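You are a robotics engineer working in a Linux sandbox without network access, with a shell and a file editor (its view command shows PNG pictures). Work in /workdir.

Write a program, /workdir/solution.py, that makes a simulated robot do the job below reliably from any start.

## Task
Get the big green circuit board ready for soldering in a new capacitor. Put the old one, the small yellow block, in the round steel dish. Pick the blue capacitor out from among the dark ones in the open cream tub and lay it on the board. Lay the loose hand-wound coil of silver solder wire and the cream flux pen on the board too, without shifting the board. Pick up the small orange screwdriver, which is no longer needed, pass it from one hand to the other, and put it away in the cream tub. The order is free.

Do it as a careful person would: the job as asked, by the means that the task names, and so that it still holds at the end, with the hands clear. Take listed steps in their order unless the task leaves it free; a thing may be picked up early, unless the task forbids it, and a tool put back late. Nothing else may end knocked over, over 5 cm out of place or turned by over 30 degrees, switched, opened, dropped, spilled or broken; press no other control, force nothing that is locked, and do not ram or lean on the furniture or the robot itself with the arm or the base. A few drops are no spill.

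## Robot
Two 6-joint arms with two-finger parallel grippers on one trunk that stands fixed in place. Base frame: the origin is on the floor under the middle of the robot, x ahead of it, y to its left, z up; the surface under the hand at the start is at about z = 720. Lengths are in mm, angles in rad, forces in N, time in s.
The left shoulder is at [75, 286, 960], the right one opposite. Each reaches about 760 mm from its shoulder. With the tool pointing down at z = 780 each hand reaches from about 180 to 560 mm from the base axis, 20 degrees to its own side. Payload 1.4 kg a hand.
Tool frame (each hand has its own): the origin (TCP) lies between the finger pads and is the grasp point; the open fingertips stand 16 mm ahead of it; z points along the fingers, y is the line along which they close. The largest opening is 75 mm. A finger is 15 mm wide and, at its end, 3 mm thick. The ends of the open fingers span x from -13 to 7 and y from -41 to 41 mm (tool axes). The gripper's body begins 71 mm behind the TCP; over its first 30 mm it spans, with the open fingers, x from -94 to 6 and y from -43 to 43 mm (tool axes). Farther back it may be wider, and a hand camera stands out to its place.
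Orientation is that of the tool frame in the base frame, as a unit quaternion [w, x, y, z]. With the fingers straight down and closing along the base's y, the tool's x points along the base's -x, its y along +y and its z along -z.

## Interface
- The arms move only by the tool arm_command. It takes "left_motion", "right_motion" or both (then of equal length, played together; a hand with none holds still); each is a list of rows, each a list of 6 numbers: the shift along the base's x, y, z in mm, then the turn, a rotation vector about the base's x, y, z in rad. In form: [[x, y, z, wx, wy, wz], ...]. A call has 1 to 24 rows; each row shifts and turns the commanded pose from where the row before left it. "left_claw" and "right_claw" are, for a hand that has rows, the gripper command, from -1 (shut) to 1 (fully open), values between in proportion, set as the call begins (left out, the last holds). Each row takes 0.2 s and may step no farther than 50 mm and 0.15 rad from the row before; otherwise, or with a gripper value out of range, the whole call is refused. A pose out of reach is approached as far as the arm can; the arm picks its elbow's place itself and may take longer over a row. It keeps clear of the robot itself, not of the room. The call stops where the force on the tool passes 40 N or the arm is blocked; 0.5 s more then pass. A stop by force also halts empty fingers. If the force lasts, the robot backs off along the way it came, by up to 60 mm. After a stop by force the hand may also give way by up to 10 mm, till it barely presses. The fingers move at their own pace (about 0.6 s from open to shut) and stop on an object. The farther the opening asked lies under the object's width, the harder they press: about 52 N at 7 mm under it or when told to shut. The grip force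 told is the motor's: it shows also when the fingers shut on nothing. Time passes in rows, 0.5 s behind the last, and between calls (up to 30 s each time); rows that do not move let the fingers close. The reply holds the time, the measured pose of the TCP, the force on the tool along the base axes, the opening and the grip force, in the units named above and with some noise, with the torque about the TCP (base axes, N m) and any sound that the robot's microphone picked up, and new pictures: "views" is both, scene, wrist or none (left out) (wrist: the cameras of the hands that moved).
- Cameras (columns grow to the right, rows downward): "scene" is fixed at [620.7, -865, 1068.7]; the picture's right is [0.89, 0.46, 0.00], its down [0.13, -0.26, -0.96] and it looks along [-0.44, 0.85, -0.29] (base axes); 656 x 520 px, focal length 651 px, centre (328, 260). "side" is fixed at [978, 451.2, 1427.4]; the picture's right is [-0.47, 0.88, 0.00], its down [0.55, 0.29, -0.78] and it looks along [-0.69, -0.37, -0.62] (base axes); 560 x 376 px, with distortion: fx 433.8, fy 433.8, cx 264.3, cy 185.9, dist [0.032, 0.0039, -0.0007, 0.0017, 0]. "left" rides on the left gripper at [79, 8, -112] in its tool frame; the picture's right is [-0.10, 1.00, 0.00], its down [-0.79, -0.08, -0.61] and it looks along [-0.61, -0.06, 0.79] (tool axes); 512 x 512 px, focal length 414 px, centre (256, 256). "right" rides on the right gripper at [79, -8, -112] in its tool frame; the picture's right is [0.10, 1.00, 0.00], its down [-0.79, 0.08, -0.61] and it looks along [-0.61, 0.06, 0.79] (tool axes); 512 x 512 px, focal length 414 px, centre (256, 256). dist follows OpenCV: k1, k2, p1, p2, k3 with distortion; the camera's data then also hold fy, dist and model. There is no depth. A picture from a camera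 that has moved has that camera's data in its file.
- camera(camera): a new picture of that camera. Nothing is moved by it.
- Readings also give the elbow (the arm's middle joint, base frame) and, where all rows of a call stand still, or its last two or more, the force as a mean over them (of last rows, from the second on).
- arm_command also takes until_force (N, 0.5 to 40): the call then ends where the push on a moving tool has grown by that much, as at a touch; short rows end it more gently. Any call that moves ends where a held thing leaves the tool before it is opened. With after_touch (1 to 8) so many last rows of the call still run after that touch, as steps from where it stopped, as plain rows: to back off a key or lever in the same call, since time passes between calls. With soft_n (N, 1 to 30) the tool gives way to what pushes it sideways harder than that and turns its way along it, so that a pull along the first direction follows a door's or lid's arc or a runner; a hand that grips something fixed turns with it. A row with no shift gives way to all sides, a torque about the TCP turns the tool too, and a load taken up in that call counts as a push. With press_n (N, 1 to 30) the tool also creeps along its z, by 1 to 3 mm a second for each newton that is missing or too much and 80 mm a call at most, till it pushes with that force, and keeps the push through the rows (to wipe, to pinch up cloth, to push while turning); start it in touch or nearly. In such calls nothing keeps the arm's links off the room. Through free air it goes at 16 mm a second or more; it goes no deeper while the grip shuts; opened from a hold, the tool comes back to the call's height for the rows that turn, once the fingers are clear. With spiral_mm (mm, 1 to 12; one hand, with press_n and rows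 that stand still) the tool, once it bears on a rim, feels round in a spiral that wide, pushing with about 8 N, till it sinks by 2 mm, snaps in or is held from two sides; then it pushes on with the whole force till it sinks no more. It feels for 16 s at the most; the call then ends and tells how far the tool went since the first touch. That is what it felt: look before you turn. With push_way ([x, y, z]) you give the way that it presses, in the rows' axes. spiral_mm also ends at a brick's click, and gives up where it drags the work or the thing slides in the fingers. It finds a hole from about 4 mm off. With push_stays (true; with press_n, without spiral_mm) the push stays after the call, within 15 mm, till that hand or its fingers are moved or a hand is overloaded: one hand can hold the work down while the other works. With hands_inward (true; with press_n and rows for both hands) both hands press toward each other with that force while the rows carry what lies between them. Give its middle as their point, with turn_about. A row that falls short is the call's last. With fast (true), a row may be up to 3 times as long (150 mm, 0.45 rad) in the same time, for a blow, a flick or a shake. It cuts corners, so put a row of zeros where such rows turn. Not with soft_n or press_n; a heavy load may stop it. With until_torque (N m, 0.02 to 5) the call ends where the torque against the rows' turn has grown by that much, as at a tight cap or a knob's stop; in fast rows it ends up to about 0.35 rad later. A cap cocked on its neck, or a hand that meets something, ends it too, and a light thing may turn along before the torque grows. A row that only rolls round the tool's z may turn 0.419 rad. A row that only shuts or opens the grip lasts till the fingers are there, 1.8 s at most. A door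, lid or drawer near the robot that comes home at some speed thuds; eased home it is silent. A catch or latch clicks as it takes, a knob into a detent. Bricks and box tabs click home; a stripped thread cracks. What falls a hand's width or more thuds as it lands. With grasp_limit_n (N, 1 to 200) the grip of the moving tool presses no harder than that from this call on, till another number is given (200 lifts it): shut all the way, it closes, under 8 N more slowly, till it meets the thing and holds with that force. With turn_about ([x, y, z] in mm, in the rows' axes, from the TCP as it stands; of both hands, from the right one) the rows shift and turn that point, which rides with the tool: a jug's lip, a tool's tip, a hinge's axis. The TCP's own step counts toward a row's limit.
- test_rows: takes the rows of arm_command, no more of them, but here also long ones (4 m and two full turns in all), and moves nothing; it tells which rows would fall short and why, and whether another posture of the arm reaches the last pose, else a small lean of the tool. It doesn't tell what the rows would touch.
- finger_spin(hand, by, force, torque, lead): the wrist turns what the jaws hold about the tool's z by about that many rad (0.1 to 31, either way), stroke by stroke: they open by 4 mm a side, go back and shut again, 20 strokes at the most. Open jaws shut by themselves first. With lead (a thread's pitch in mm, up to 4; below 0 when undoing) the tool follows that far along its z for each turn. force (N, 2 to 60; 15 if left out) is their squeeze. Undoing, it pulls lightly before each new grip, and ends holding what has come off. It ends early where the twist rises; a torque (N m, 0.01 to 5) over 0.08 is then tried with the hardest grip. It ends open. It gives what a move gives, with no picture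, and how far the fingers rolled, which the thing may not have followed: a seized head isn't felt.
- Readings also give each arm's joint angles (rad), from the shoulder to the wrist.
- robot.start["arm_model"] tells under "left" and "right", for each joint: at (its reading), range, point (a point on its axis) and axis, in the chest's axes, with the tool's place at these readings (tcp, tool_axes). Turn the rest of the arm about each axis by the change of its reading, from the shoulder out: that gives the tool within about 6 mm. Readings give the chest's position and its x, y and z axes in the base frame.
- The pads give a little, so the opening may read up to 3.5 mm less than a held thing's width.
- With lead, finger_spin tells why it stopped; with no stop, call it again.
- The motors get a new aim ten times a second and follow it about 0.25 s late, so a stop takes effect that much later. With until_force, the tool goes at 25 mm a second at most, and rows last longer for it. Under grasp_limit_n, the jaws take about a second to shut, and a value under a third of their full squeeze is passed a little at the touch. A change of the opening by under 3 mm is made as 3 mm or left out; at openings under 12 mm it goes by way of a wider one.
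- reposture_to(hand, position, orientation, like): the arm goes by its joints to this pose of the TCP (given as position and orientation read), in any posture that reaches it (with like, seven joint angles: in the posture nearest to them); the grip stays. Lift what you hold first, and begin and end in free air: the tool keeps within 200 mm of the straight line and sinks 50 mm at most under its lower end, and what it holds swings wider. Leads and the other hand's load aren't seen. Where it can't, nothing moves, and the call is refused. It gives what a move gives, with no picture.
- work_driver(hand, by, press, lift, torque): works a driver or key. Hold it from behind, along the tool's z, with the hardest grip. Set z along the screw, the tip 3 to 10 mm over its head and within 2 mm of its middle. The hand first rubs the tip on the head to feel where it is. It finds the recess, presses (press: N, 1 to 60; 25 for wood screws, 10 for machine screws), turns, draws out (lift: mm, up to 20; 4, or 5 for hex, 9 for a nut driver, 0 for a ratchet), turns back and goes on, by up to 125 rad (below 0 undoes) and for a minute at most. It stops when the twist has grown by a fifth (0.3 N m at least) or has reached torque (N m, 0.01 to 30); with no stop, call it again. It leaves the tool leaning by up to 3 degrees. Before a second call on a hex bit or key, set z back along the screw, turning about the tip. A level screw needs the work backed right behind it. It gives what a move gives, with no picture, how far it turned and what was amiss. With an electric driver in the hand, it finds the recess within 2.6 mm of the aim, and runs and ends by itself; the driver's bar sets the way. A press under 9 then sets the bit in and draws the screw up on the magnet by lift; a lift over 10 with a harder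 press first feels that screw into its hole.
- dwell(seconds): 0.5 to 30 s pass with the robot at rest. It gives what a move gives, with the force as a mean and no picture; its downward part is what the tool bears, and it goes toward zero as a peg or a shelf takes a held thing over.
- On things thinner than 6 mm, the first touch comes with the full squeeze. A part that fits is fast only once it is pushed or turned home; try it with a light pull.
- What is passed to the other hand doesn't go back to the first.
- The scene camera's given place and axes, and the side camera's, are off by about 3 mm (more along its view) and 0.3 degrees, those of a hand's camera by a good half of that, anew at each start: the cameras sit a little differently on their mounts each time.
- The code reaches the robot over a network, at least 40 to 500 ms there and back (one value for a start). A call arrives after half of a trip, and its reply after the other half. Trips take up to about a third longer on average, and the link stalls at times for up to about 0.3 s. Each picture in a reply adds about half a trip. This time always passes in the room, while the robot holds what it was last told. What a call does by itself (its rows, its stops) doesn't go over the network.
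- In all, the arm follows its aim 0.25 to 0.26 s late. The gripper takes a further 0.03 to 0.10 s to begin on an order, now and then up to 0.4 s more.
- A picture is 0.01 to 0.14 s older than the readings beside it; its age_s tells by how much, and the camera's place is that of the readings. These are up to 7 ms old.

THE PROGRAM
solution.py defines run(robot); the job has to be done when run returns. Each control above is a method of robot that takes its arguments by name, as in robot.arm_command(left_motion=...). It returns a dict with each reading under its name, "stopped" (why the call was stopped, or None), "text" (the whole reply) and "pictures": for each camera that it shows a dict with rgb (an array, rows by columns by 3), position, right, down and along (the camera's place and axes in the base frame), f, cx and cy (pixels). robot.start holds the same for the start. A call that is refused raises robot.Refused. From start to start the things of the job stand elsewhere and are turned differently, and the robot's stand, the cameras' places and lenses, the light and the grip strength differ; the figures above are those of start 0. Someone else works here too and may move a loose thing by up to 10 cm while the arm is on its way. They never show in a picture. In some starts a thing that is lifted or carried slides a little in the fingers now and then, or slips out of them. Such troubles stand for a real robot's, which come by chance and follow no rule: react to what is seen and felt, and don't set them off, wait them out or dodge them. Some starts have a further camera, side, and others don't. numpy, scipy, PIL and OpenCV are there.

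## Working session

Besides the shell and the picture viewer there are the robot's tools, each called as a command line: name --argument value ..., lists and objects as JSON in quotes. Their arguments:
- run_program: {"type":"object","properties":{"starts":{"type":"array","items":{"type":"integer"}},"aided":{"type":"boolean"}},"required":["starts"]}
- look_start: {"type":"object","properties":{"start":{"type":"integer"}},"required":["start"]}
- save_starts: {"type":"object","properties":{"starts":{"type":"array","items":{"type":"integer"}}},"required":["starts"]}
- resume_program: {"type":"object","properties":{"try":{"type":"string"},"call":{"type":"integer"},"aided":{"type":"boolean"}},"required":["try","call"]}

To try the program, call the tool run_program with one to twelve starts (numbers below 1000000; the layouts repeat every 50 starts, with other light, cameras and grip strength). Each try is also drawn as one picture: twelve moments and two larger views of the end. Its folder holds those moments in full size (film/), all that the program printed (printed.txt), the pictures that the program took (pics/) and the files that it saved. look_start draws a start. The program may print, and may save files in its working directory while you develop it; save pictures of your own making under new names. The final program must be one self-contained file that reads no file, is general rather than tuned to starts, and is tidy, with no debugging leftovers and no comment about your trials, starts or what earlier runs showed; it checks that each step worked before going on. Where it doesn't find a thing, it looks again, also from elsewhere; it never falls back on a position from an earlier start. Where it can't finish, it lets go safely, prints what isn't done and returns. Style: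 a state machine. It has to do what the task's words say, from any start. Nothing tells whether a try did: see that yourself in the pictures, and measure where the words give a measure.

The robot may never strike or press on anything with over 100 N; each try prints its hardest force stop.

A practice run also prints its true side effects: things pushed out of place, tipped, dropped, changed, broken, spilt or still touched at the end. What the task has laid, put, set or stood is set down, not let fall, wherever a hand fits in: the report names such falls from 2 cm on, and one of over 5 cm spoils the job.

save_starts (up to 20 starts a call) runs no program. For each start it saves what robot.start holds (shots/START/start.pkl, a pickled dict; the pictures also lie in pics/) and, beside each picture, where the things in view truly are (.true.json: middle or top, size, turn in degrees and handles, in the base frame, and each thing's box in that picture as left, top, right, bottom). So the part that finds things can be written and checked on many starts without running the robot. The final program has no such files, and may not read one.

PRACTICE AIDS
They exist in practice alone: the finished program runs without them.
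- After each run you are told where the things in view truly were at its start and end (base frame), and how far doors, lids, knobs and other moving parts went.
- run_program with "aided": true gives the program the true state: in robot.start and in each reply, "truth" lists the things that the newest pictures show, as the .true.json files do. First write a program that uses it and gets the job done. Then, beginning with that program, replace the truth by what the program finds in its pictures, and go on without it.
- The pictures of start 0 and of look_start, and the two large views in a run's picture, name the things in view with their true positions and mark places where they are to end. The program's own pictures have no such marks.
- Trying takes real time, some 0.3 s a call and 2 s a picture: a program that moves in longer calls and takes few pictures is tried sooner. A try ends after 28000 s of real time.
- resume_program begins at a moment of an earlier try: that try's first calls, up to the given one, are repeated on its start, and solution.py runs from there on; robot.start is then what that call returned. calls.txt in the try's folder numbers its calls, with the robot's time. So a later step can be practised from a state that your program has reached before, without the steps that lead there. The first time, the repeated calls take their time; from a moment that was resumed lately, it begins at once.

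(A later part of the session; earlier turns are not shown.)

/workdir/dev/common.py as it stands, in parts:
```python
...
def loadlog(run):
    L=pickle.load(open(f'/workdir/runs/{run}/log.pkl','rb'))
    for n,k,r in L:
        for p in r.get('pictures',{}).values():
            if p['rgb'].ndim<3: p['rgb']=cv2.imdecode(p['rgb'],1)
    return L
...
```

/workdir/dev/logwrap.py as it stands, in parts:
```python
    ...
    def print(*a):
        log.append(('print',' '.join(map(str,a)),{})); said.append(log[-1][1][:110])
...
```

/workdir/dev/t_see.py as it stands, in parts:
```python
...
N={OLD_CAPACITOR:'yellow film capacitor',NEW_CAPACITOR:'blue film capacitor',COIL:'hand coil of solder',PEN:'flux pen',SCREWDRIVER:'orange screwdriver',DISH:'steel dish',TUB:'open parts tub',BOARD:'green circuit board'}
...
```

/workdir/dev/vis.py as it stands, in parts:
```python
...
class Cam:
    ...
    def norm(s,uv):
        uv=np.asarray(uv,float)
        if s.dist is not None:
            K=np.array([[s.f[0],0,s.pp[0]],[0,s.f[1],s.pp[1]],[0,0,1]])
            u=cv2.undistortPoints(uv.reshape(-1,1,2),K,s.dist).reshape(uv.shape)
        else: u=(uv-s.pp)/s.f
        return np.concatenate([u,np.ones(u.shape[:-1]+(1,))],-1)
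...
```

```bash
cd /workdir; cat src/50_job.py; cat dev/mk.sh dev/inject.py dev/logwrap.py; ls; ls dev
```

```text
# --------------------------------------------------------------------------
# The job, as a state machine
# --------------------------------------------------------------------------

def hand_pose(hand, x, outward, z, heading, pitch):
    """A pose whose y and heading (degrees) count toward the hand's own side."""
    side = 1 if hand == "left" else -1
    return Pose(np.array([x, side * outward, z], float),
                hand_axes(side * heading * DEG, pitch * DEG))


# Pairs of stops from which the hand cameras see the whole bench, the wrists turned many ways.
SURVEY = (((330, 130, 950, -80, 0), (280, 420, 960, 20, 0)),
          ((430, 60, 930, -30, 12), (300, 480, 960, -65, 0)),
          ((280, 250, 960, 0, 0), (430, 400, 930, -10, 5)),
          ((290, 220, 960, 75, 0), (270, 260, 960, 85, 0)),
          ((450, 330, 930, 10, 5), (470, 170, 930, -10, 10)),
          ((480, 400, 880, -30, 20), (400, 20, 930, -55, 18)),
          ((380, 450, 930, -70, 0), (330, 170, 950, -80, 0)))
PARKED = {hand: hand_pose(hand, 280, 500, 940, 0, 0) for hand in HANDS}

HOVER = 45.0            # from how far the hand makes its last approach
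COIL_LEAD = 5.0         # how far beyond its middle the coil is gripped, lest it squeeze out ahead
MIN_SIGHTINGS = 60      # of shared spots, for an arm's errors to count as known
MAX_SURVEYS = 3
MAX_SETBACKS = 7


class State(enum.Enum):
    SURVEY = enum.auto()
    CHOOSE = enum.auto()
    FIND = enum.auto()
    AIM = enum.auto()
    SOUND = enum.auto()
    GRASP = enum.auto()
    LIFT = enum.auto()
    PASS_OVER = enum.auto()
    CARRY = enum.auto()
    SET_DOWN = enum.auto()
    CHECK = enum.auto()
    RECOVER = enum.auto()
    PUT_ASIDE = enum.auto()
    LET_DOWN = enum.auto()
    REVIEW = enum.auto()
    FINISH = enum.auto()
    DONE = enum.auto()


# What is tried, one after the other, when steps fail with a thing in the hand.
REMEDIES = (State.LIFT, State.LIFT, State.PUT_ASIDE, State.PUT_ASIDE, State.LET_DOWN)


class Job:
    """Each state is the method of its name and returns the next state."""

    def __init__(self, robot):
        self.body = Body(robot)
        self.bench = Bench()
        self.planner = Planner(self.body.arms, self.bench)
        self.errands = [Errand(OLD_CAPACITOR, DISH), Errand(COIL, BOARD, station=85),
                        Errand(NEW_CAPACITOR, BOARD, station=10), Errand(PEN, BOARD, station=-80),
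                        Errand(SCREWDRIVER, TUB, pass_over=True)]
        self.errand = None
        self.plan = None        # the contact that is to be made next
        self.held = None        # the contact by which a hand holds the thing
        self.remedies = []      # that are left for this hold
        self.way_back = None    # the hand that is on its last approach, and where that began
        self.sight_line = None  # from the camera to the thing that is aimed at
        self.surveys = 0
        self.setbacks = 0       # outside any errand

    def run(self):
        state = State.SURVEY
        while state is not State.DONE:
            try:
                state = getattr(self, state.name.lower())()
            except (Setback, self.body.robot.Refused) as setback:
                print(f"{self.errand.thing.name if self.errand else 'bench'}: {setback}")
                (self.errand or self).setbacks += 1
                state = State.DONE if state is State.FINISH else State.RECOVER

    # Motions

    def check_hold(self):
        if self.held and self.body.opening(self.held.hand) < self.held.hold.width / 3:
            self.end_hold()
            raise Setback("it has slipped from the fingers")

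    def check_move(self):
        self.check_hold()
        if self.body.reply["stopped"]:
            raise Setback(self.body.reply["stopped"])

    def settle(self, hand, goal):
        """Go to a pose in free air, from which an approach is to begin."""
        for tolerance in (5, 7, 10):
            lacking = self.body.creep(hand, goal)
            self.check_move()
            if np.linalg.norm(lacking) < tolerance:
                self.way_back = hand, goal
                return
        raise Setback("the hand is held back on its way")

    def feel(self, hand, goal, ahead=-UP, to_touch=False):
        """Approach a pose in steps, unless something is in the way, and `to_touch` go on a
        little beyond it till something is.  Returns the way that is left."""
        for left in (26, 11) + ((-6, -11, -16) if to_touch else (0,)):
            short = self.body.creep(hand, goal.shifted(-left * ahead)) @ ahead
            self.check_hold()
            if self.body.reply["stopped"] or short > (8 if left > 0 else 3.5):
                break
        return left + short

    def come_down(self, plan, to_touch):
        """Lower the open fingers round a thing.  Returns how far above the plan they stop."""
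        left = self.feel(plan.hand, plan.tool, to_touch=to_touch)
        if left > 8:
            raise Setback("the fingers met something above it")
        return left

    def rise(self, hand):
        """Go straight up to where the hand is free, in short steps while among things."""
        start = self.body.pose(hand)
        for step in (14, 22, 36, 60, 60):
            height = self.body.pose(hand).p[2]
            if height < TRAVEL_Z - 8:
                self.body.steer(hand, start.at_height(min(height + step, TRAVEL_Z)))
                self.check_move()

    def travel(self, goals):
        self.way_back = None
        for hand in goals:
            self.rise(hand)
        goals = {hand: goal for hand, goal in goals.items()
                 if self.body.rows_for(way(self.body.pose(hand), goal), 20) > 1}
        if goals:
            held = self.held
            loads = {held.hand: held.grip.local(self.errand.thing.points)} if held else {}
            self.body.swing(goals, loads)
            self.check_move()

    def reach(self, hand, goal):
        """Take one hand to a pose, with the other out of its way."""
        self.travel({other(hand): PARKED[other(hand)]})
        self.travel({hand: goal})

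    def head_for(self, contact):
        self.plan = contact
        self.reach(contact.hand, contact.tool.at_height(TRAVEL_Z))

    def close_on(self, contact):
        """Shut the fingers.  Tells whether they stopped on something of about the right width."""
        self.body.set_opening(contact.hand, 0)
        return contact.hold.width / 2 < self.body.opening(contact.hand) < contact.hold.width + 12

    def end_hold(self):
        """Note that the thing has left the hand, and where."""
        held, self.held = self.held, None
        self.bench.poses[self.errand.thing] = self.body.pose(held.hand) @ held.grip.inverse()

    def let_go(self):
        hand, self.way_back = self.held.hand, None
        self.end_hold()
        self.body.set_opening(hand, self.body.opening(hand) + RELEASE_PLAY)

    # Looking

    def views_of_bench(self):
        """Pictures of the whole bench; the hands swap their stops from one time to the next."""
        hands, views = HANDS[::-1] if self.surveys % 2 else HANDS, []
        self.surveys += 1
        for stops in SURVEY:
            self.travel({hand: hand_pose(hand, *stop) for hand, stop in zip(hands, stops)})
            views += self.body.look(*HANDS)
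        return views

    def views_of_place(self, point):
        """Pictures from three sides of a place, taken as they are asked for."""
        hand = self.held.hand if self.held else "left" if point[1] > 0 else "right"
        if not self.held:
            self.rise(hand)
            self.body.set_opening(hand, FULL_OPENING)
        for lookout in self.planner.lookouts(hand, point):
            self.reach(hand, lookout)
            yield from self.body.look(hand)

    def locate(self, shape):
        """Look for a thing around where it last was, and then over the whole bench."""
        bench = self.bench
        near = list(self.views_of_place(bench.poses[shape].p)) if shape in bench.poses else []
        if not (near and bench.search(shape, near)):
            self.travel(PARKED)
            if not bench.search(shape, near + self.views_of_bench()):
                raise Setback(f"the {shape.name} is not in sight")

    def has_stayed(self, goal, *cameras):
        """Tells whether the board or a vessel is where it was; if not, it is looked for."""
        stayed = goal in self.bench.poses and self.bench.stands(
            goal, self.body.look(*cameras, *self.body.fixed_cameras))
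        if not stayed:
            self.locate(goal)
        return stayed

    def seen_in_place(self, errand, views=()):
        """Tells whether these or further pictures show the thing where it belongs."""
        views = itertools.chain(views, self.views_of_place(self.bench.poses[errand.thing].p))
        return (any(self.bench.confirm(errand.thing, [view], rise=6) for view in views)
                and self.bench.bears(errand.goal, errand.thing))

    # States

    def survey(self):
        body, bench = self.body, self.bench
        views = bench.first_views or [body.view_of(*item) for item in body.reply["pictures"].items()]
        bench.first_views = views
        views += self.views_of_bench()
        sightings = calibrate(list(body.arms.values()), views)
        all_found = bench.take_stock()
        settled = all_found and min(sightings) >= MIN_SIGHTINGS
        return State.CHOOSE if settled or self.surveys >= MAX_SURVEYS else State.SURVEY

    def choose(self):
        self.errand = next((errand for errand in self.errands
                            if not errand.done and errand.setbacks < MAX_SETBACKS), None)
        if self.errand is None:
            return State.REVIEW
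        known = {self.errand.thing, self.errand.goal} <= self.bench.poses.keys()
        return State.AIM if known and not self.errand.setbacks else State.FIND

    def find(self):
        errand, bench = self.errand, self.bench
        support = bench.support(bench.poses[errand.thing].p) if errand.thing in bench.poses else None
        for goal in GOALS:
            if goal is support or goal is errand.goal and goal not in bench.poses:
                self.has_stayed(goal, *HANDS)
        self.locate(errand.thing)
        errand.done = errand.laid and bench.bears(errand.goal, errand.thing)
        return State.CHOOSE if errand.done else State.AIM

    def aim(self):
        thing, plan = self.errand.thing, self.planner.grasp(self.errand)
        self.head_for(plan)
        self.body.set_opening(plan.hand, plan.opening)
        self.settle(plan.hand, plan.tool.shifted(HOVER * UP))
        expected, self.plan = self.bench.poses[thing], None
        views = self.body.look(plan.hand)
        if not self.bench.confirm(thing, views):
            raise Setback("it is no longer where it was")
        change = self.bench.poses[thing] @ expected.inverse()
        if self.body.rows_for(way(plan.tool, change @ plan.tool), 12) > 1:
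            raise Setback("it has shifted")
        self.plan = plan._replace(thing=change @ plan.thing, tool=change @ plan.tool)
        self.sight_line = self.plan.thing.p - views[0].pose.p
        return State.SOUND if thing is COIL else State.GRASP

    def sound(self):
        """Feel how high the coil lies, which tells how far off along the line of sight it is."""
        plan = self.plan
        left = self.come_down(plan, to_touch=True)
        shift = (self.sight_line * left / self.sight_line[2]
                 + COIL_LEAD * unit(self.sight_line * [1, 1, 0]))
        self.plan = plan._replace(thing=plan.thing.shifted(shift), tool=plan.tool.shifted(shift))
        return State.GRASP

    def grasp(self):
        plan = self.plan
        to_touch = self.errand.thing not in BLOCKS and self.bench.support(plan.thing.p) is None
        left = self.come_down(plan, to_touch)
        if not self.close_on(plan):
            raise Setback("the fingers did not close on it")
        reached = self.body.pose(plan.hand)
        grip = Pose(plan.thing.local(reached.p - to_touch * left * UP), plan.grip.R)
        grip = grip.shifted(-grip.R[:, 1] * (grip.R[:, 1] @ grip.p))
        self.held = plan._replace(thing=reached @ grip.inverse(), tool=reached)
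        self.plan = self.way_back = None
        self.errand.laid, self.remedies = False, list(REMEDIES)
        return State.LIFT

    def lift(self):
        self.rise(self.held.hand)
        return State.PASS_OVER if self.held.passing else State.CARRY

    def pass_over(self):
        body, giver = self.body, self.held.hand
        offer, taking = self.planner.meeting(self.errand, self.held)
        self.reach(giver, offer)
        self.settle(giver, offer)
        change = body.pose(giver) @ offer.inverse()
        self.plan = taking = taking._replace(thing=change @ taking.thing, tool=change @ taking.tool)
        ahead = taking.tool.R[:, 2]
        body.set_opening(taking.hand, taking.opening)
        self.travel({taking.hand: taking.tool.shifted(-2 * HOVER * ahead)})
        self.settle(taking.hand, taking.tool.shifted(-1.5 * HOVER * ahead))
        if self.feel(taking.hand, taking.tool, ahead) > 6 or not self.close_on(taking):
            raise Setback("the other hand did not get hold of it")
        self.check_move()
        self.held, self.plan, self.way_back = taking, None, None
        body.set_opening(giver, TAKING_OPENING)
        body.steer(giver, offer.shifted(-2 * HOVER * offer.R[:, 2]))
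        self.check_move()
        self.errand.taker = taking.hand
        return State.CARRY

    def carry(self):
        self.head_for(self.planner.set_down(self.errand, self.held))
        if not self.has_stayed(self.errand.goal, self.held.hand):
            self.head_for(self.planner.set_down(self.errand, self.held))
        return State.SET_DOWN

    def set_down(self):
        plan = self.plan
        self.settle(plan.hand, plan.tool.at_height(TRAVEL_Z - 24))
        if self.feel(plan.hand, plan.tool) > (24 if self.errand.goal is TUB else 15):
            raise Setback("the hand met something above its place")
        self.let_go()
        self.errand.laid = True
        return State.CHECK

    def check(self):
        hand, self.plan = self.plan.hand, None
        self.rise(hand)
        self.body.set_opening(hand, FULL_OPENING)
        if not self.seen_in_place(self.errand, self.body.look(hand)):
            raise Setback("it is not seen where it was laid")
        self.errand.done = True
        return State.CHOOSE

    def recover(self):
        """Get clear of the step that failed and decide where to go on."""
        plan, way_back, self.plan, self.way_back = self.plan, self.way_back, None, None
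        if plan:
            self.planner.shunned.append(plan.tool)
        if way_back:
            hand, pose = way_back
            if plan and not (self.held and self.held.hand == hand):
                self.body.set_opening(hand, plan.opening)
            self.body.steer(hand, pose)
        if self.held:
            return self.remedies.pop(0) if self.remedies else State.FINISH
        if self.setbacks >= MAX_SETBACKS:
            return State.FINISH
        return State.CHOOSE if self.bench.poses else State.SURVEY

    def put_aside(self):
        """Bring the thing over bare table, from where it can be taken anew."""
        self.head_for(self.planner.set_down(Errand(self.errand.thing, None), self.held))
        return State.LET_DOWN

    def let_down(self):
        """Lower the thing till it is borne, and let go of it."""
        hand, self.plan = self.held.hand, None
        rest = self.body.pose(hand).at_height(self.bench.level + FINGERTIP)
        self.body.creep(hand, rest, force=10.0)
        self.let_go()
        return State.CHOOSE

    def review(self):
        """Look once more at everything that counts as done."""
        for errand in self.errands:
            if errand.done and not self.seen_in_place(errand):
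                self.errand, errand.done = errand, False
                raise Setback("it is no longer seen in its place")
        return State.FINISH

    def finish(self):
        for errand in self.errands:
            if not errand.done:
                print(f"Not done: laying the {errand.thing.name} down at the {errand.goal.name}.")
        self.travel(PARKED)
        return State.DONE


def run(robot):
    Job(robot).run()
cd /workdir; cat src/*.py > dev/m.py; cat src/*.py dev/logwrap.py ${1:+dev/$1.py} > solution.py


def _inject():
    rng=[None]; left={}
    _follow=Body.follow; job=[None]
    _init=Job.__init__
    class R:
        def __init__(s,robot): s.r=robot
        def __getattr__(s,n): return getattr(s.r,n)
        def arm_command(s,**k):
            J=job[0]
            if J.held and J.held.hand+'_motion' in k and J.held.hand+'_claw' not in k and 'until_force' not in k:
                h=J.held.hand; rows=k[h+'_motion']; t=J.errand.thing
                n=left.setdefault(t,int(rng[0].integers(8,65 if t is SCREWDRIVER else 17 if t is NEW_CAPACITOR else 28)))
                left[t]-=len(rows)
                if 0<n<=len(rows):
                    s.r.arm_command(**{h+'_motion':rows[:n]})
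                    s.r.arm_command(**{h+'_motion':[[0]*6],h+'_claw':min(1,(J.held.hold.width+8)/37.5-1)})
                    r=dict(s.r.arm_command(**{h+'_motion':[[0]*6]*2,h+'_claw':-1})); r['stopped']='injected'
                    return r
            return s.r.arm_command(**k)
    def init(self,robot):
        job[0]=self; left.clear(); rng[0]=np.random.default_rng(int(abs(robot.start['pictures']['scene']['position'][0])*1000))
        _init(self,R(robot))
    Job.__init__=init
_inject()


_run = run
def run(robot):
    import pickle, builtins, traceback
    log=[('start',{},robot.start)]
    class W:
        start=robot.start; Refused=robot.Refused
        def __getattr__(s,name):
            def f(**k):
                r=getattr(robot,name)(**k); log.append((name,k,r)); return r
            return f
    global print, fit
    said=[]
    def print(*a):
        log.append(('print',' '.join(map(str,a)),{})); said.append(log[-1][1][:110])
    def plain(c): return c and dict(hand=c.hand,hold=tuple(c.hold),thing=tuple(c.thing),tool=tuple(c.tool),cost=c.cost)
    def wrap(name):
        f=getattr(Job,name); f=getattr(f,'inner',f)
        def g(self):
            log.append(('state',dict(name=name,thing=self.errand and self.errand.thing.name,plan=plain(self.plan),held=plain(self.held),
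                poses={s.name:tuple(p) for s,p in self.bench.poses.items()},level=self.bench.level,errors={h:a.errors.copy() for h,a in self.body.arms.items()},cams={c:e.copy() for c,e in self.body.camera_errors.items()}),{}))
            return f(self)
        g.inner=f; setattr(Job,name,g)
    for st in State:
        if st is not State.DONE: wrap(st.name.lower())
    _st=getattr(Body.steer,'inner',Body.steer)
    def steer(self,hand,goal,*a,**k):
        p=self.pose(hand).p; _st(self,hand,goal,*a,**k); log[-1]=(log[-1][0],dict(log[-1][1],goal=goal.p,step=goal.p-p,miss=way(goal,self.pose(hand))),log[-1][2])
    steer.inner=_st; Body.steer=steer
    _fit=getattr(fit,'inner',fit)
    def fit(shape,views,guess,*a,**k):
        s=_fit(shape,views,guess,*a,**k); log.append(('fit',dict(thing=shape.name,n=len(views),guess=tuple(guess),pose=tuple(s.pose),agreement=s.agreement,amount=s.amount),{})); return s
    fit.inner=_fit
    try: _run(W())
    finally:
        def small(r):
            r=dict(r)
            if 'pictures' in r: r['pictures']={c:dict(p,rgb=cv2.imencode('.png',np.ascontiguousarray(p['rgb']))[1]) for c,p in r['pictures'].items()}
            return r
        pickle.dump([(n,k,small(r)) for n,k,r in log],open('log.pkl','wb'))
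        builtins.print(len(said),list(dict.fromkeys(said))[:6])
dev
pics
runs
shots
solution.py
src
start0
a.png
b.png
ba.py
ba_003_start0.pkl
ba_004_start3.pkl
ba_004_start6.pkl
brief.sh
c.png
cache
col.py
common.py
exp1.py
exp2.py
exp3.py
exp4.py
exp5.py
exp6.py
exp_head.py
fit.py
inject.py
kin.py
lag.py
lag2.py
lag3.py
lag4.py
lag5.py
lag6.py
logwrap.py
m.py
maps.npy
mask.py
mask_left.npy
mask_right.npy
meas.py
mk.sh
o1.txt
o2.txt
o3.txt
o6.txt
old
pics.py
replay.py
sub.py
t_c.py
t_d.py
t_e.py
t_f.py
t_fall.py
t_find.py
t_g.py
t_h.py
t_hand.py
t_heap.py
t_i.py
t_j.py
t_k.py
t_l.py
t_m.py
t_maps.py
t_n.py
t_o.py
t_plan.py
t_s.py
t_see.py
t_slide.py
t_x.py
tr.py
vis.py
watch.py
why.py
```

```bash
cd /workdir/dev; cat sub.py tr.py brief.sh why.py pics.py t_find.py common.py; ls ../runs | tail -30; df -h /workdir | tail -1
```

```text
def sub(p,*pairs):
    p='/workdir/src/'+p
    s=open(p).read()
    for a,b in pairs:
        assert s.count(a)==1,(p,a,s.count(a))
        s=s.replace(a,b)
    open(p,'w').write(s)
def between(p,a,b,text):
    p='/workdir/src/'+p
    s=open(p).read(); i=s.index(a); j=s.index(b,i) if b else len(s)
    open(p,'w').write(s[:i]+text+s[j:])
from common import *; from m import *; from t_see import N,OFF
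import sys
NM={s.name:s for s in N}
def tpose(sh,r):
    for T in r.get('truth',[]):
        if T['name']==N[sh]:
            P=flat_pose(*T['centre'],T['yaw']*DEG); return Pose(P.place(OFF.get(sh,(0,0,0))),P.R),T['tilt']
    return None,None
if __name__=='__main__':
  L=loadlog(sys.argv[1]); a=int(sys.argv[2]) if len(sys.argv)>2 else 0; b=int(sys.argv[3]) if len(sys.argv)>3 else 10**6
  brief=len(sys.argv)<3
  call=0; sh=None; A={h:Arm(h,L[0][2]) for h in HANDS}; line=''
  f=lambda v,d=0:'('+' '.join('%.*f'%(d,x) for x in v)+')'
  for n,k,r in L[1:]:
    if n not in('state','print','fit'): call+=1
    if n=='state':
        sh=NM.get(k['thing'])
        for h in HANDS: A[h].errors=k['errors'][h]
    if not a<=call<=b: continue
    if n=='state':
        if brief: print(('\n' if k['name']=='choose' else '')+'%s@%d'%(k['name']+(':'+k['thing'][:4] if k['name'] in('aim','find') else ''),call),end=' ')
        else: print('==',k['name'],k['thing'],k['plan'] and f(k['plan']['tool'][0]))
    elif n=='print': print('!!',k,end=' ' if brief else '\n')
    elif brief: continue
    elif n=='fit': print('   fit',k['thing'],k['n'],f(k['pose'][0],1),'%.0f'%(Pose(*k['pose']).yaw/DEG),'%.2f %.2f'%(k['agreement'],k['amount']))
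    elif n=='arm_command':
        for h in HANDS:
            if h+'_motion' in k:
                q,P=A[h].reading(r); P=A[h].correction(q)@P; T,tilt=tpose(sh,r) if sh else (None,None)
                print(call,h[0],len(k[h+'_motion']),f(np.sum(k[h+'_motion'],0)[:3]),'uf' if 'until_force' in k else '','->',f(P.p,1),'F',f(r[h+'_wrist_force']),'w%.1f'%r[h+'_gripper_width'],(r['stopped'] or '')[:70],'T'+f(T.p) if T else '')
    elif n=='camera':
        T,tilt=tpose(sh,r) if sh else (None,None); print(call,'cam',k['camera'],'T'+f(T.p)+' %.0f t%d'%(T.yaw/DEG,tilt) if T else '')
    else: print(call,n)
python tr.py $1 | sed -e 's/recover@[0-9]*//; s/choose@[0-9]* //' | tr '\n' ' ' | sed -E 's/!! [a-z ]*: /!/g; s/ from the fingers//g; s/the fingers //g; s/(lift|carry|set_down|sound|pass_over)@[0-9]* //g; s/ and bring it to its place//g; s/it (is|has) //g; s/  +/ /g'; echo; echo
# the calls before each setback whose text matches
from tr import *
import subprocess
for run in runs(sys.argv[1]):
    out=subprocess.run(['python','tr.py',run,'0'],capture_output=True,text=True).stdout.splitlines()
    out=[l for l in out if ' cam ' not in l and ' fit ' not in l]
    hits=[i for i,l in enumerate(out) if l.startswith('!!') and sys.argv[2] in l][:int(sys.argv[4]) if len(sys.argv)>4 else 1]
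    for i in hits: print(run,[l for l in out[:i] if l.startswith('==')][-1]); print(*out[i-int(sys.argv[3]):i],sep='\n')
from common import *
import sys
ims=[];lab=[]
for a in sys.argv[2:]:
    run,cs=a.split(':'); C=[e for e in loadlog(run) if e[0] not in('state','print','fit')]
    for c in cs.split(','):
        (n,p),=next(e[2]['pictures'] for e in C[int(c):] if e[2].get('pictures')).items(); ims.append(p['rgb'][:512,:560]); lab.append(f'{run} {c} {n}')
sheet(ims,int(sys.argv[1]),'a.png',lab)
from replay import *
import m
def finds(pats,limit=2):
  for run in sum((runs(p) for p in pats),[]):
    S=states(run,('survey','find','aim')); first=next(s for s in S if s.name=='choose'); seen={}
    for i,s in enumerate(S):
        if s.name!='find': continue
        V=s.views
        while any(v.name=='scene' for v in V[:4]): V=V[max(k for k,v in enumerate(V[:4]) if v.name in('scene','side'))+1:]
        near=[v for v in V[:3] if v.name==V[0].name]
        T=near[-1].truth[s.thing]; key=(s.thing,tuple(T.p//10)); seen[key]=seen.get(key,0)+1
        if seen[key]>limit: continue
        B=s.bench; B.first_views=S[0].views; B.first_poses=first.bench.poses
        yield s,B,near,T,(S[i+1] if S[i+1].name=='aim' else None)
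if __name__=='__main__':
  for s,B,near,T,aim in finds(sys.argv[1:]):
    ok=B.search(s.thing,near); P=s.thing.turned_like(B.poses[s.thing],T)
    t='%s %d %s n%d '%(s.run[1:].replace('_start',':'),s.call,s.thing.name[:4],len(near))+('%s %.0f tilt %.0f'%((P.p-T.p).round().astype(int),((P.yaw-T.yaw)/DEG+180)%360-180,np.arccos(min(1,P.R[2,2]))/DEG) if ok else 'NONE')
    if ok and aim and aim.views and np.linalg.norm(aim.views[0].truth[s.thing].p-T.p)<3:
        ok=B.confirm(s.thing,aim.views); t+=' | '+(str((B.poses[s.thing].p-P.p).round().astype(int)) if ok else 'unconfirmed')
    print(' '.join(t.split()))
import pickle, json, glob, os, numpy as np, cv2
def load(n):
    s=pickle.load(open(f'/workdir/shots/{n}/start.pkl','rb'))
    t={}
    for f in glob.glob(f'/workdir/shots/{n}/pics/*.true.json'):
        for th in json.load(open(f))['things']:
            t.setdefault(th['name'],th)
    return s,t
def sheet(ims,cols,path,labels=None):
    h=max(i.shape[0] for i in ims); w=max(i.shape[1] for i in ims)
    rows=(len(ims)+cols-1)//cols
    S=np.zeros((rows*h,cols*w,3),np.uint8)
    for k,i in enumerate(ims):
        if i.ndim==2: i=np.dstack([i]*3)
        i=np.ascontiguousarray(i.astype(np.uint8))
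        if labels is not None: 
            i=i.copy(); cv2.putText(i,str(labels[k]),(4,16),0,0.55,(255,255,0),1)
        S[k//cols*h:k//cols*h+i.shape[0],k%cols*w:k%cols*w+i.shape[1]]=i
    cv2.imwrite(path,S[...,::-1])
np.set_printoptions(precision=1,suppress=True,linewidth=190)
def loadlog(run):
    L=pickle.load(open(f'/workdir/runs/{run}/log.pkl','rb'))
    for n,k,r in L:
        for p in r.get('pictures',{}).values():
            if p['rgb'].ndim<3: p['rgb']=cv2.imdecode(p['rgb'],1)
    return L
def surveyed(run,count=None):
    """calibrated views of a run (cached)"""
    import m
    L=loadlog(run); b=m.Body(type('R',(),{'start':L[0][2]})); path=f'/workdir/dev/cache/{run}.pkl'
    def views():
        V=[]
        for i,(n,k,r) in enumerate(L):
            if 'left_position' in r: b.reply=r
            for c,p in r.get('pictures',{}).items():
                V.append(b.view_of(c,p)); V[-1].name=c; V[-1].index=i; V[-1].truth={t['name']:t for t in r.get('truth',[])}
        return V
    if not os.path.exists(path):
        V=views()[:18]; m.calibrate(list(b.arms.values()),V)
        pickle.dump(({h:a.errors for h,a in b.arms.items()},[v.play for v in V]),open(path,'wb'))
    E,P=pickle.load(open(path,'rb'))
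    for h in E: b.arms[h].errors=E[h]
    V=views()
    for v,p in zip(V,P): v.play=p; v.update()
    return b,V[:count],load(int(run.split('start')[1])%50)[1]
def runs(pat): return sorted((os.path.basename(p) for p in glob.glob(f'/workdir/runs/{pat}')),key=lambda r:(r[:3],int(r.split('start')[1])))
013_start18
013_start22
013_start24
013_start26
013_start29
013_start33
013_start58
014_start13
014_start24
014_start26
014_start58
014_start60
014_start61
014_start64
014_start65
014_start66
014_start67
015_start10
015_start11
015_start12
015_start14
015_start19
015_start20
016_start10
016_start12
016_start20
016_start21
016_start23
016_start27
016_start30
/dev/vda        252G  5.2G   76G   7% /
```

```bash
cd /workdir/dev; sh brief.sh 016_start20; sh brief.sh 016_start27; sh brief.sh 016_start10;  cat replay.py
```

```text
survey@0 aim:yell@21 grasp@26 !slipped find:yell@37 aim:yell@44 grasp@48 check@65 aim:coil@71 grasp@81 !slipped find:coil@91 aim:coil@99 grasp@109 check@127 aim:blue@132 grasp@137 !slipped find:blue@147 aim:blue@160 grasp@166 !slipped find:blue@173 aim:blue@186 grasp@192 !met something above it find:blue@197 aim:blue@213 grasp@219 !met something above it find:blue@223 aim:blue@239 grasp@245 !met something above it find:blue@249 aim:blue@265 grasp@271 !met something above it find:blue@275 aim:blue@291 grasp@297 !did not close on it aim:flux@303 grasp@312 !slipped find:flux@322 aim:flux@330 grasp@334 check@352 aim:scre@357 grasp@362 !slipped find:scre@373 aim:scre@380 grasp@384 check@415 review@426 finish@440 !! Not done: laying the blue capacitor down at the circuit board. 

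survey@0 aim:yell@21 grasp@26 !slipped find:yell@37 aim:yell@48 !no hand can take it find:yell@48 aim:yell@59 !no hand can take it find:yell@59 aim:yell@70 !no hand can take it find:yell@70 aim:yell@81 !no hand can take it find:yell@81 aim:yell@92 !no hand can take it find:yell@92 aim:yell@103 !no hand can take it aim:coil@103 grasp@112 !slipped find:coil@123 aim:coil@134 grasp@143 check@159 aim:blue@164 grasp@169 !slipped find:blue@180 aim:blue@191 !no longer where it was find:blue@198 aim:blue@213 !shifted find:blue@220 aim:blue@235 !no longer where it was find:blue@242 aim:blue@257 !no longer where it was find:blue@264 aim:blue@279 grasp@283 !the hand met something above its place !the hand met something above its place recover@308 !the hand met something above its place recover@318 put_aside@319 let_down@323 aim:flux@325 grasp@332 !slipped find:flux@343 aim:flux@354 !no longer where it was find:flux@361 aim:flux@376 grasp@380 check@397 aim:scre@403 grasp@408 !slipped find:scre@431 aim:scre@444 !shifted find:scre@452 aim:scre@468 !shifted find:scre@475 aim:scre@491 !shifted find:scre@498 aim:scre@514 !shifted find:scre@521 aim:scre@537 !shifted find:scre@544 aim:scre@559 !shifted review@566 finish@575 !! Not done: laying the yellow capacitor down at the steel dish. !! Not done: laying the blue capacitor down at the circuit board. !! Not done: laying the screwdriver down at the tub. 

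survey@0 aim:yell@21 grasp@27 !slipped find:yell@36 aim:yell@45 !no longer where it was find:yell@52 aim:yell@62 grasp@67 check@84 aim:coil@90 grasp@99 !slipped find:coil@110 aim:coil@121 grasp@130 !slipped find:coil@138 aim:coil@169 grasp@177 check@194 aim:blue@199 grasp@203 !slipped find:blue@213 aim:blue@224 grasp@230 check@246 aim:flux@251 grasp@256 !slipped find:flux@267 aim:flux@274 grasp@280 !the hand met something above its place check@309 aim:scre@317 grasp@322 check@353 review@359 finish@378 

from tr import *
def states(run,only=None):
    """each state of a run: its record, a bench as it was, the views taken in it, the truth"""
    L=loadlog(run); b=Body(type('R',(),{'start':L[0][2]})); out=[]; truth={}
    final=[k for n,k,r in L if n=='state'][-1]
    for h in HANDS: b.arms[h].errors=final['errors'][h]
    b.camera_errors=dict(final['cams']); call=0
    for n,k,r in L:
        if n=='state':
            B=Bench(); B.level=k['level']; B.poses={NM[s]:Pose(*p) for s,p in k['poses'].items()}
            S=type('S',(),dict(k,bench=B,views=[],thing=NM.get(k['thing']),call=call,body=b,run=run))
            for c in ('plan','held'):
                if k[c]: setattr(S,c,Contact(k[c]['cost'],k[c]['hand'],Hold(*k[c]['hold']),Pose(*k[c]['thing']),Pose(*k[c]['tool']),40))
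            out.append(S)
            if len(out)==1: r=L[0][2]
        elif n not in('print','fit','start'): call+=1
        if not out: continue
        if 'left_position' in r: b.reply=r
        for sh in N:
            T,tilt=tpose(sh,r)
            if T: truth[sh]=T
        if only is None or out[-1].name in only:
          for c,p in r.get('pictures',{}).items():
            v=b.view_of(c,p); v.name=c; v.truth=dict(truth); v.call=call; out[-1].views.append(v)
    return out
def draw(view,shape,pose,size=170,colour=None):
    im=view.rgb.copy() if colour is None else np.dstack([view.colour(colour)*255]*3).astype(np.uint8)
    im[view.free==0]=im[view.free==0]//2+np.array([60,0,60],np.uint8)
    px=view.project(pose.place(shape.points)); c=(px.min(0)+px.max(0))/2; h=max(np.ptp(px,axis=0).max()*0.8,30); s=size/h
    im=cv2.warpAffine(im,np.array([[s,0,size-s*c[0]],[0,s,size-s*c[1]]]),(2*size,2*size))
    for _,corners,_ in shape.parts:
        for p in outline(view,pose.place(corners),24)[1]: cv2.circle(im,tuple(np.round((p-c)*s+size).astype(int).tolist()),1,(255,0,0),-1)
    return im
GOAL={OLD_CAPACITOR:DISH,COIL:BOARD,NEW_CAPACITOR:BOARD,PEN:BOARD,SCREWDRIVER:TUB}
```

```bash
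cd /workdir/dev; python tr.py 016_start20 166 200 | grep -v " fit " ; python pics.py 3 016_start20:137,178,181,184,191,218
```

```text
166 cam left T(288 -63 751) 69 t4
== grasp blue capacitor (279 -62 767)
167 l 6 (-3 -5 -20) uf -> (281.2 -58.6 794.6) F (-0 1 2) w60.3  T(288 -63 751)
168 l 5 (-0 -2 -15) uf -> (278.4 -57.7 777.7) F (-3 4 2) w60.3  T(288 -63 751)
169 l 4 (1 -2 -10) uf -> (278.9 -59.5 768.1) F (-1 3 1) w60.3  T(288 -63 751)
170 l 2 (0 0 0)  -> (279.8 -60.8 767.9) F (-0 0 1) w35.1  T(289 -64 751)
== lift blue capacitor None
171 l 3 (4 -2 25)  -> (279.8 -59.0 781.5) F (1 -0 -3) w35.1  T(288 -62 765)
172 l 3 (-1 -1 22)  -> (280.9 -60.4 802.1) F (0 -1 -2) w35.1  T(289 -64 785)
173 l 4 (-1 0 33)  -> (280.1 -61.1 837.0) F (1 0 -3) w0.0 stopped in row 4 (left hand): the held thing left the tool; the comman T(288 -28 741)
!! blue capacitor: it has slipped from the fingers
== recover blue capacitor None
== choose blue capacitor None
== find blue capacitor None
174 cam left T(288 -28 741) 41 t26
175 cam right T(288 -28 741) 41 t26
176 cam scene T(288 -28 741) 41 t26
177 cam side T(288 -28 741) 41 t26
178 r 2 (0 0 0)  -> (285.9 -500.7 940.8) F (0 1 1) w74.9  T(288 -28 741)
179 l 14 (138 272 45)  -> (416.8 204.5 879.2) F (5 -1 -0) w0.0  T(288 -28 741)
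180 l 14 (-136 295 56)  -> (281.8 499.2 937.3) F (3 2 -1) w0.0  T(288 -28 741)
181 r 20 (-20 422 -48)  -> (267.6 -81.5 893.2) F (-3 -5 -1) w74.9  T(288 -28 741)
182 cam right T(288 -28 741) 41 t26
183 r 10 (27 13 1)  -> (291.8 -69.8 893.9) F (-7 -4 -1) w74.9  T(288 -28 741)
184 cam right T(288 -28 741) 41 t26
185 r 18 (-17 -20 -2)  -> (280.1 -86.4 890.2) F (3 4 1) w74.9  T(288 -28 741)
186 cam right T(288 -28 741) 41 t26
== aim blue capacitor None
187 r 20 (9 -415 49)  -> (285.4 -499.4 937.9) F (-3 4 -2) w74.9  T(288 -28 741)
188 l 13 (119 -273 -57)  -> (398.5 231.9 883.7) F (-5 2 -1) w0.0  T(288 -28 741)
189 l 13 (-125 -260 -46)  -> (277.9 -25.6 838.8) F (-4 6 0) w0.0  T(288 -28 741)
190 l 2 (0 0 0)  -> (278.4 -25.2 839.0) F (-0 1 0) w67.6  T(288 -28 741)
191 l 10 (-2 1 -46) uf -> (277.7 -27.8 796.9) F (-1 3 2) w67.6  T(288 -28 741)
192 cam left T(288 -28 741) 41 t26
== grasp blue capacitor (277 -30 752)
193 l 5 (1 -2 -18) uf -> (277.0 -28.2 777.7) F (2 -4 -0) w67.6  T(288 -28 741)
194 l 4 (-1 -1 -15) uf -> (276.3 -30.8 762.5) F (3 -4 -1) w67.6  T(288 -28 741)
195 l 4 (1 1 -11) uf -> (277.2 -30.1 760.4) F (-1 2 5) w67.6  T(288 -28 741)
!! blue capacitor: the fingers met something above it
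== recover blue capacitor (277 -30 752)
196 l 2 (0 0 0)  -> (277.2 -30.1 760.4) F (-1 3 5) w67.6  T(288 -28 741)
197 l 6 (2 -4 54)  -> (277.1 -27.3 793.3) F (0 -0 -2) w67.6  T(288 -28 741)
== choose blue capacitor None
== find blue capacitor None
198 cam left T(288 -28 741) 41 t26
199 cam right T(288 -28 741) 41 t26
200 cam scene T(288 -28 741) 41 t26
```

View /workdir/dev/a.png

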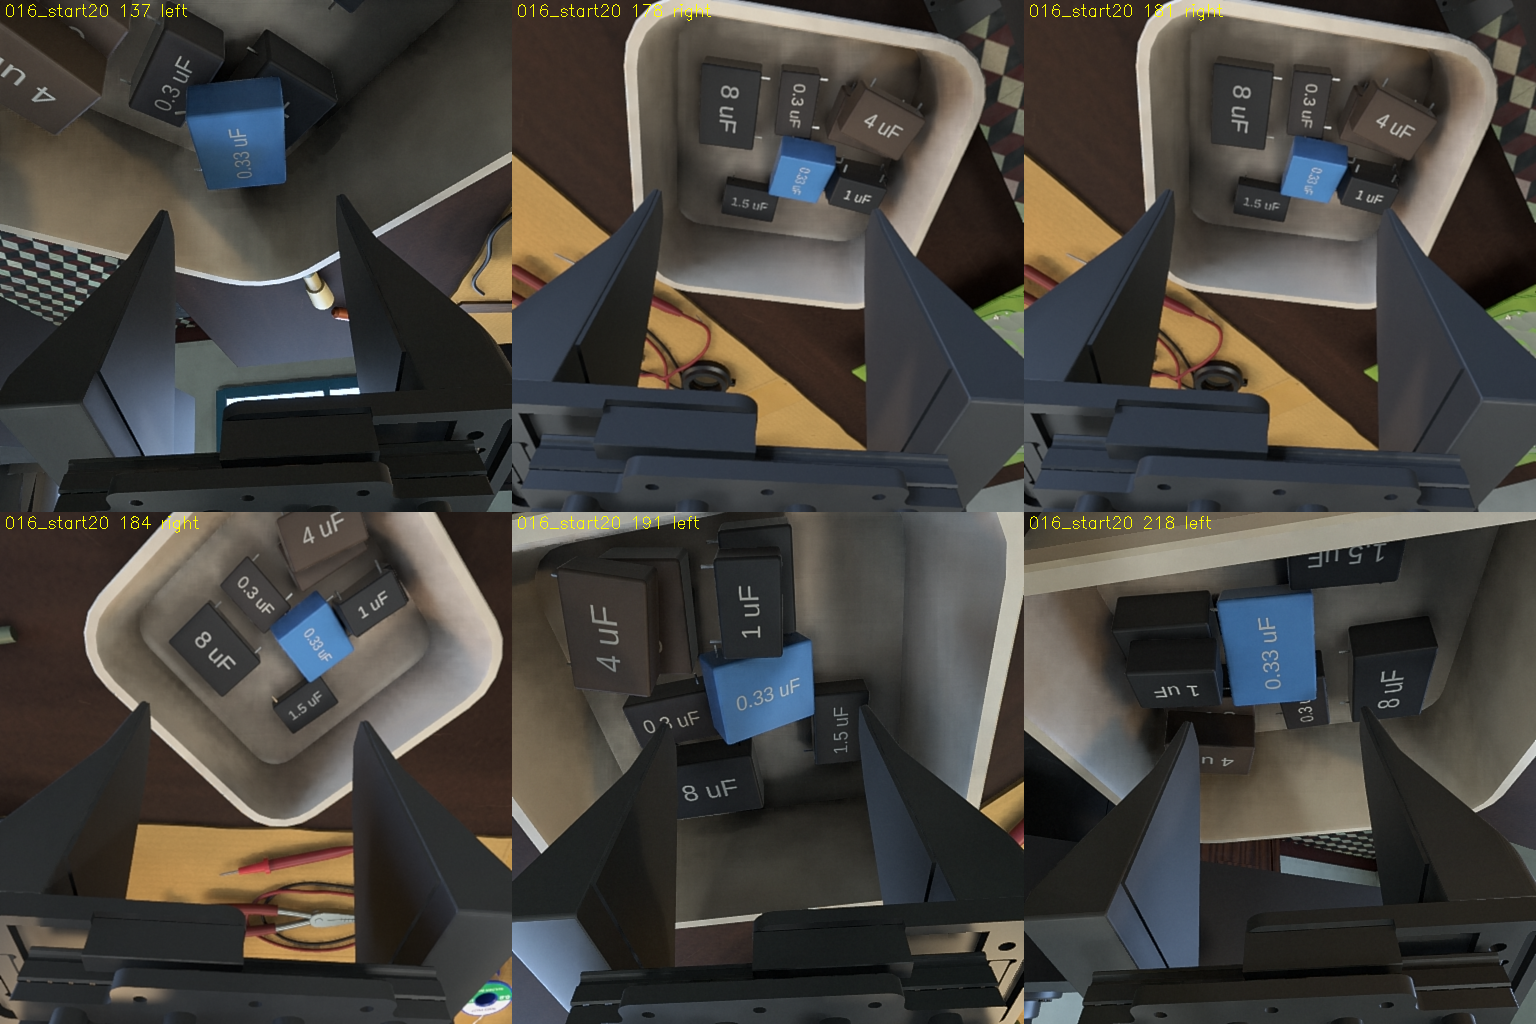

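```bash
cd /workdir/dev; cat > t_move.py <<'E'
# every change of a thing's true place in a run
from tr import *
L=loadlog(sys.argv[1]); last={}; call=0; st=''
for n,k,r in L:
    if n=='state': st=k['name']+':'+str(k['thing'])[:4]
    if n not in('state','print','fit','start'): call+=1
    for T in r.get('truth',[]):
        if not any(a in T['name'] for a in sys.argv[2].split(',')): continue
        p=np.array(T['centre']); o=last.setdefault(T['name'],p)
        if np.linalg.norm(p-o)>1.5 and call>int(sys.argv[3]): print(call,st,T['name'],p,T['tilt'])
        if np.linalg.norm(p-o)>1.5: last[T['name']]=p
E
python -c "
from t_see import N; print(list(N.values()))"; python t_move.py 016_start10 coil,board,solder 185; python tr.py 016_start10 290 312 | grep -v " fit "
```

```text
['yellow film capacitor', 'blue film capacitor', 'hand coil of solder', 'flux pen', 'orange screwdriver', 'steel dish', 'open parts tub', 'green circuit board']
186 carry:coil hand coil of solder [383. 393. 827.] 8
190 set_down:coil hand coil of solder [383. 393. 803.] 8
191 set_down:coil hand coil of solder [383. 392. 776.] 8
192 set_down:coil hand coil of solder [382. 391. 763.] 8
193 set_down:coil hand coil of solder [382. 391. 751.] 8
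194 set_down:coil hand coil of solder [382. 391. 745.] 5
296 set_down:flux green circuit board [380. 322. 732.] 4
296 set_down:flux hand coil of solder [384. 392. 748.] 4
297 recover:flux hand coil of solder [383. 393. 745.] 5
307 set_down:flux hand coil of solder [385. 391. 753.] 4
308 set_down:flux green circuit board [380. 320. 733.] 4
308 set_down:flux hand coil of solder [384. 389. 753.] 4
309 set_down:flux green circuit board [379. 321. 731.] 5
309 set_down:flux hand coil of solder [383. 391. 745.] 5
290 l 16 (-72 375 -14)  -> (394.6 253.0 834.2) F (3 -2 1) w10.3  T(401 253 823)
291 cam left T(401 253 823) -110 t24
292 cam scene T(400 253 823) -110 t24
293 cam side T(400 253 823) -110 t24
== set_down flux pen (396 255 769)
294 l 7 (-2 2 -29) uf -> (396.7 254.3 812.8) F (-1 -0 2) w10.3  T(404 253 802)
295 l 5 (-1 -0 -18) uf -> (395.3 254.6 794.7) F (1 0 2) w10.3  T(402 254 784)
296 l 5 (1 0 -15) uf -> (397.4 255.9 788.1) F (-3 -1 9) w10.3  T(404 255 778)
!! flux pen: the hand met something above its place
== recover flux pen (396 255 769)
297 l 4 (4 -3 38)  -> (395.9 255.9 808.0) F (-0 0 -4) w10.3  T(402 255 796)
== lift flux pen None
298 l 3 (-1 1 12)  -> (393.9 256.6 820.1) F (1 -1 -1) w10.3  T(400 256 809)
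299 l 3 (0 -0 14)  -> (396.0 256.4 834.2) F (0 1 -5) w10.3  T(402 255 823)
== carry flux pen None
300 l 18 (-63 11 43)  -> (335.8 264.8 883.2) F (-3 -1 -0) w10.3  T(336 263 873)
301 l 18 (51 -15 -46)  -> (387.9 250.9 839.5) F (0 -0 1) w10.3  T(394 245 829)
302 cam left T(394 245 829) 85 t14
303 cam scene T(394 245 829) 85 t14
304 cam side T(394 245 829) 85 t14
== set_down flux pen (385 249 770)
305 l 7 (-2 -1 -28) uf -> (385.9 250.7 811.5) F (0 -1 1) w10.3  T(392 244 801)
306 l 5 (-1 -1 -16) uf -> (384.3 249.0 794.8) F (-1 0 2) w10.3  T(391 244 784)
307 l 4 (1 1 -15) uf -> (386.3 248.2 783.0) F (-1 1 5) w10.3  T(393 242 773)
308 l 4 (-1 1 -12) uf -> (386.8 246.8 777.6) F (-2 0 5) w10.3  T(393 241 768)
309 l 2 (0 0 0)  -> (387.4 246.4 778.4) F (1 0 -0) w19.3  T(391 247 760)
== check flux pen (385 249 770)
310 l 4 (7 -2 29)  -> (387.2 247.3 788.6) F (1 0 -3) w19.3  T(391 247 760)
311 l 3 (-0 -1 20)  -> (389.2 247.1 809.6) F (5 2 -3) w19.3  T(391 247 760)
312 l 4 (-0 -0 26)  -> (386.5 246.4 834.1) F (1 0 -4) w19.3  T(391 247 760)
```

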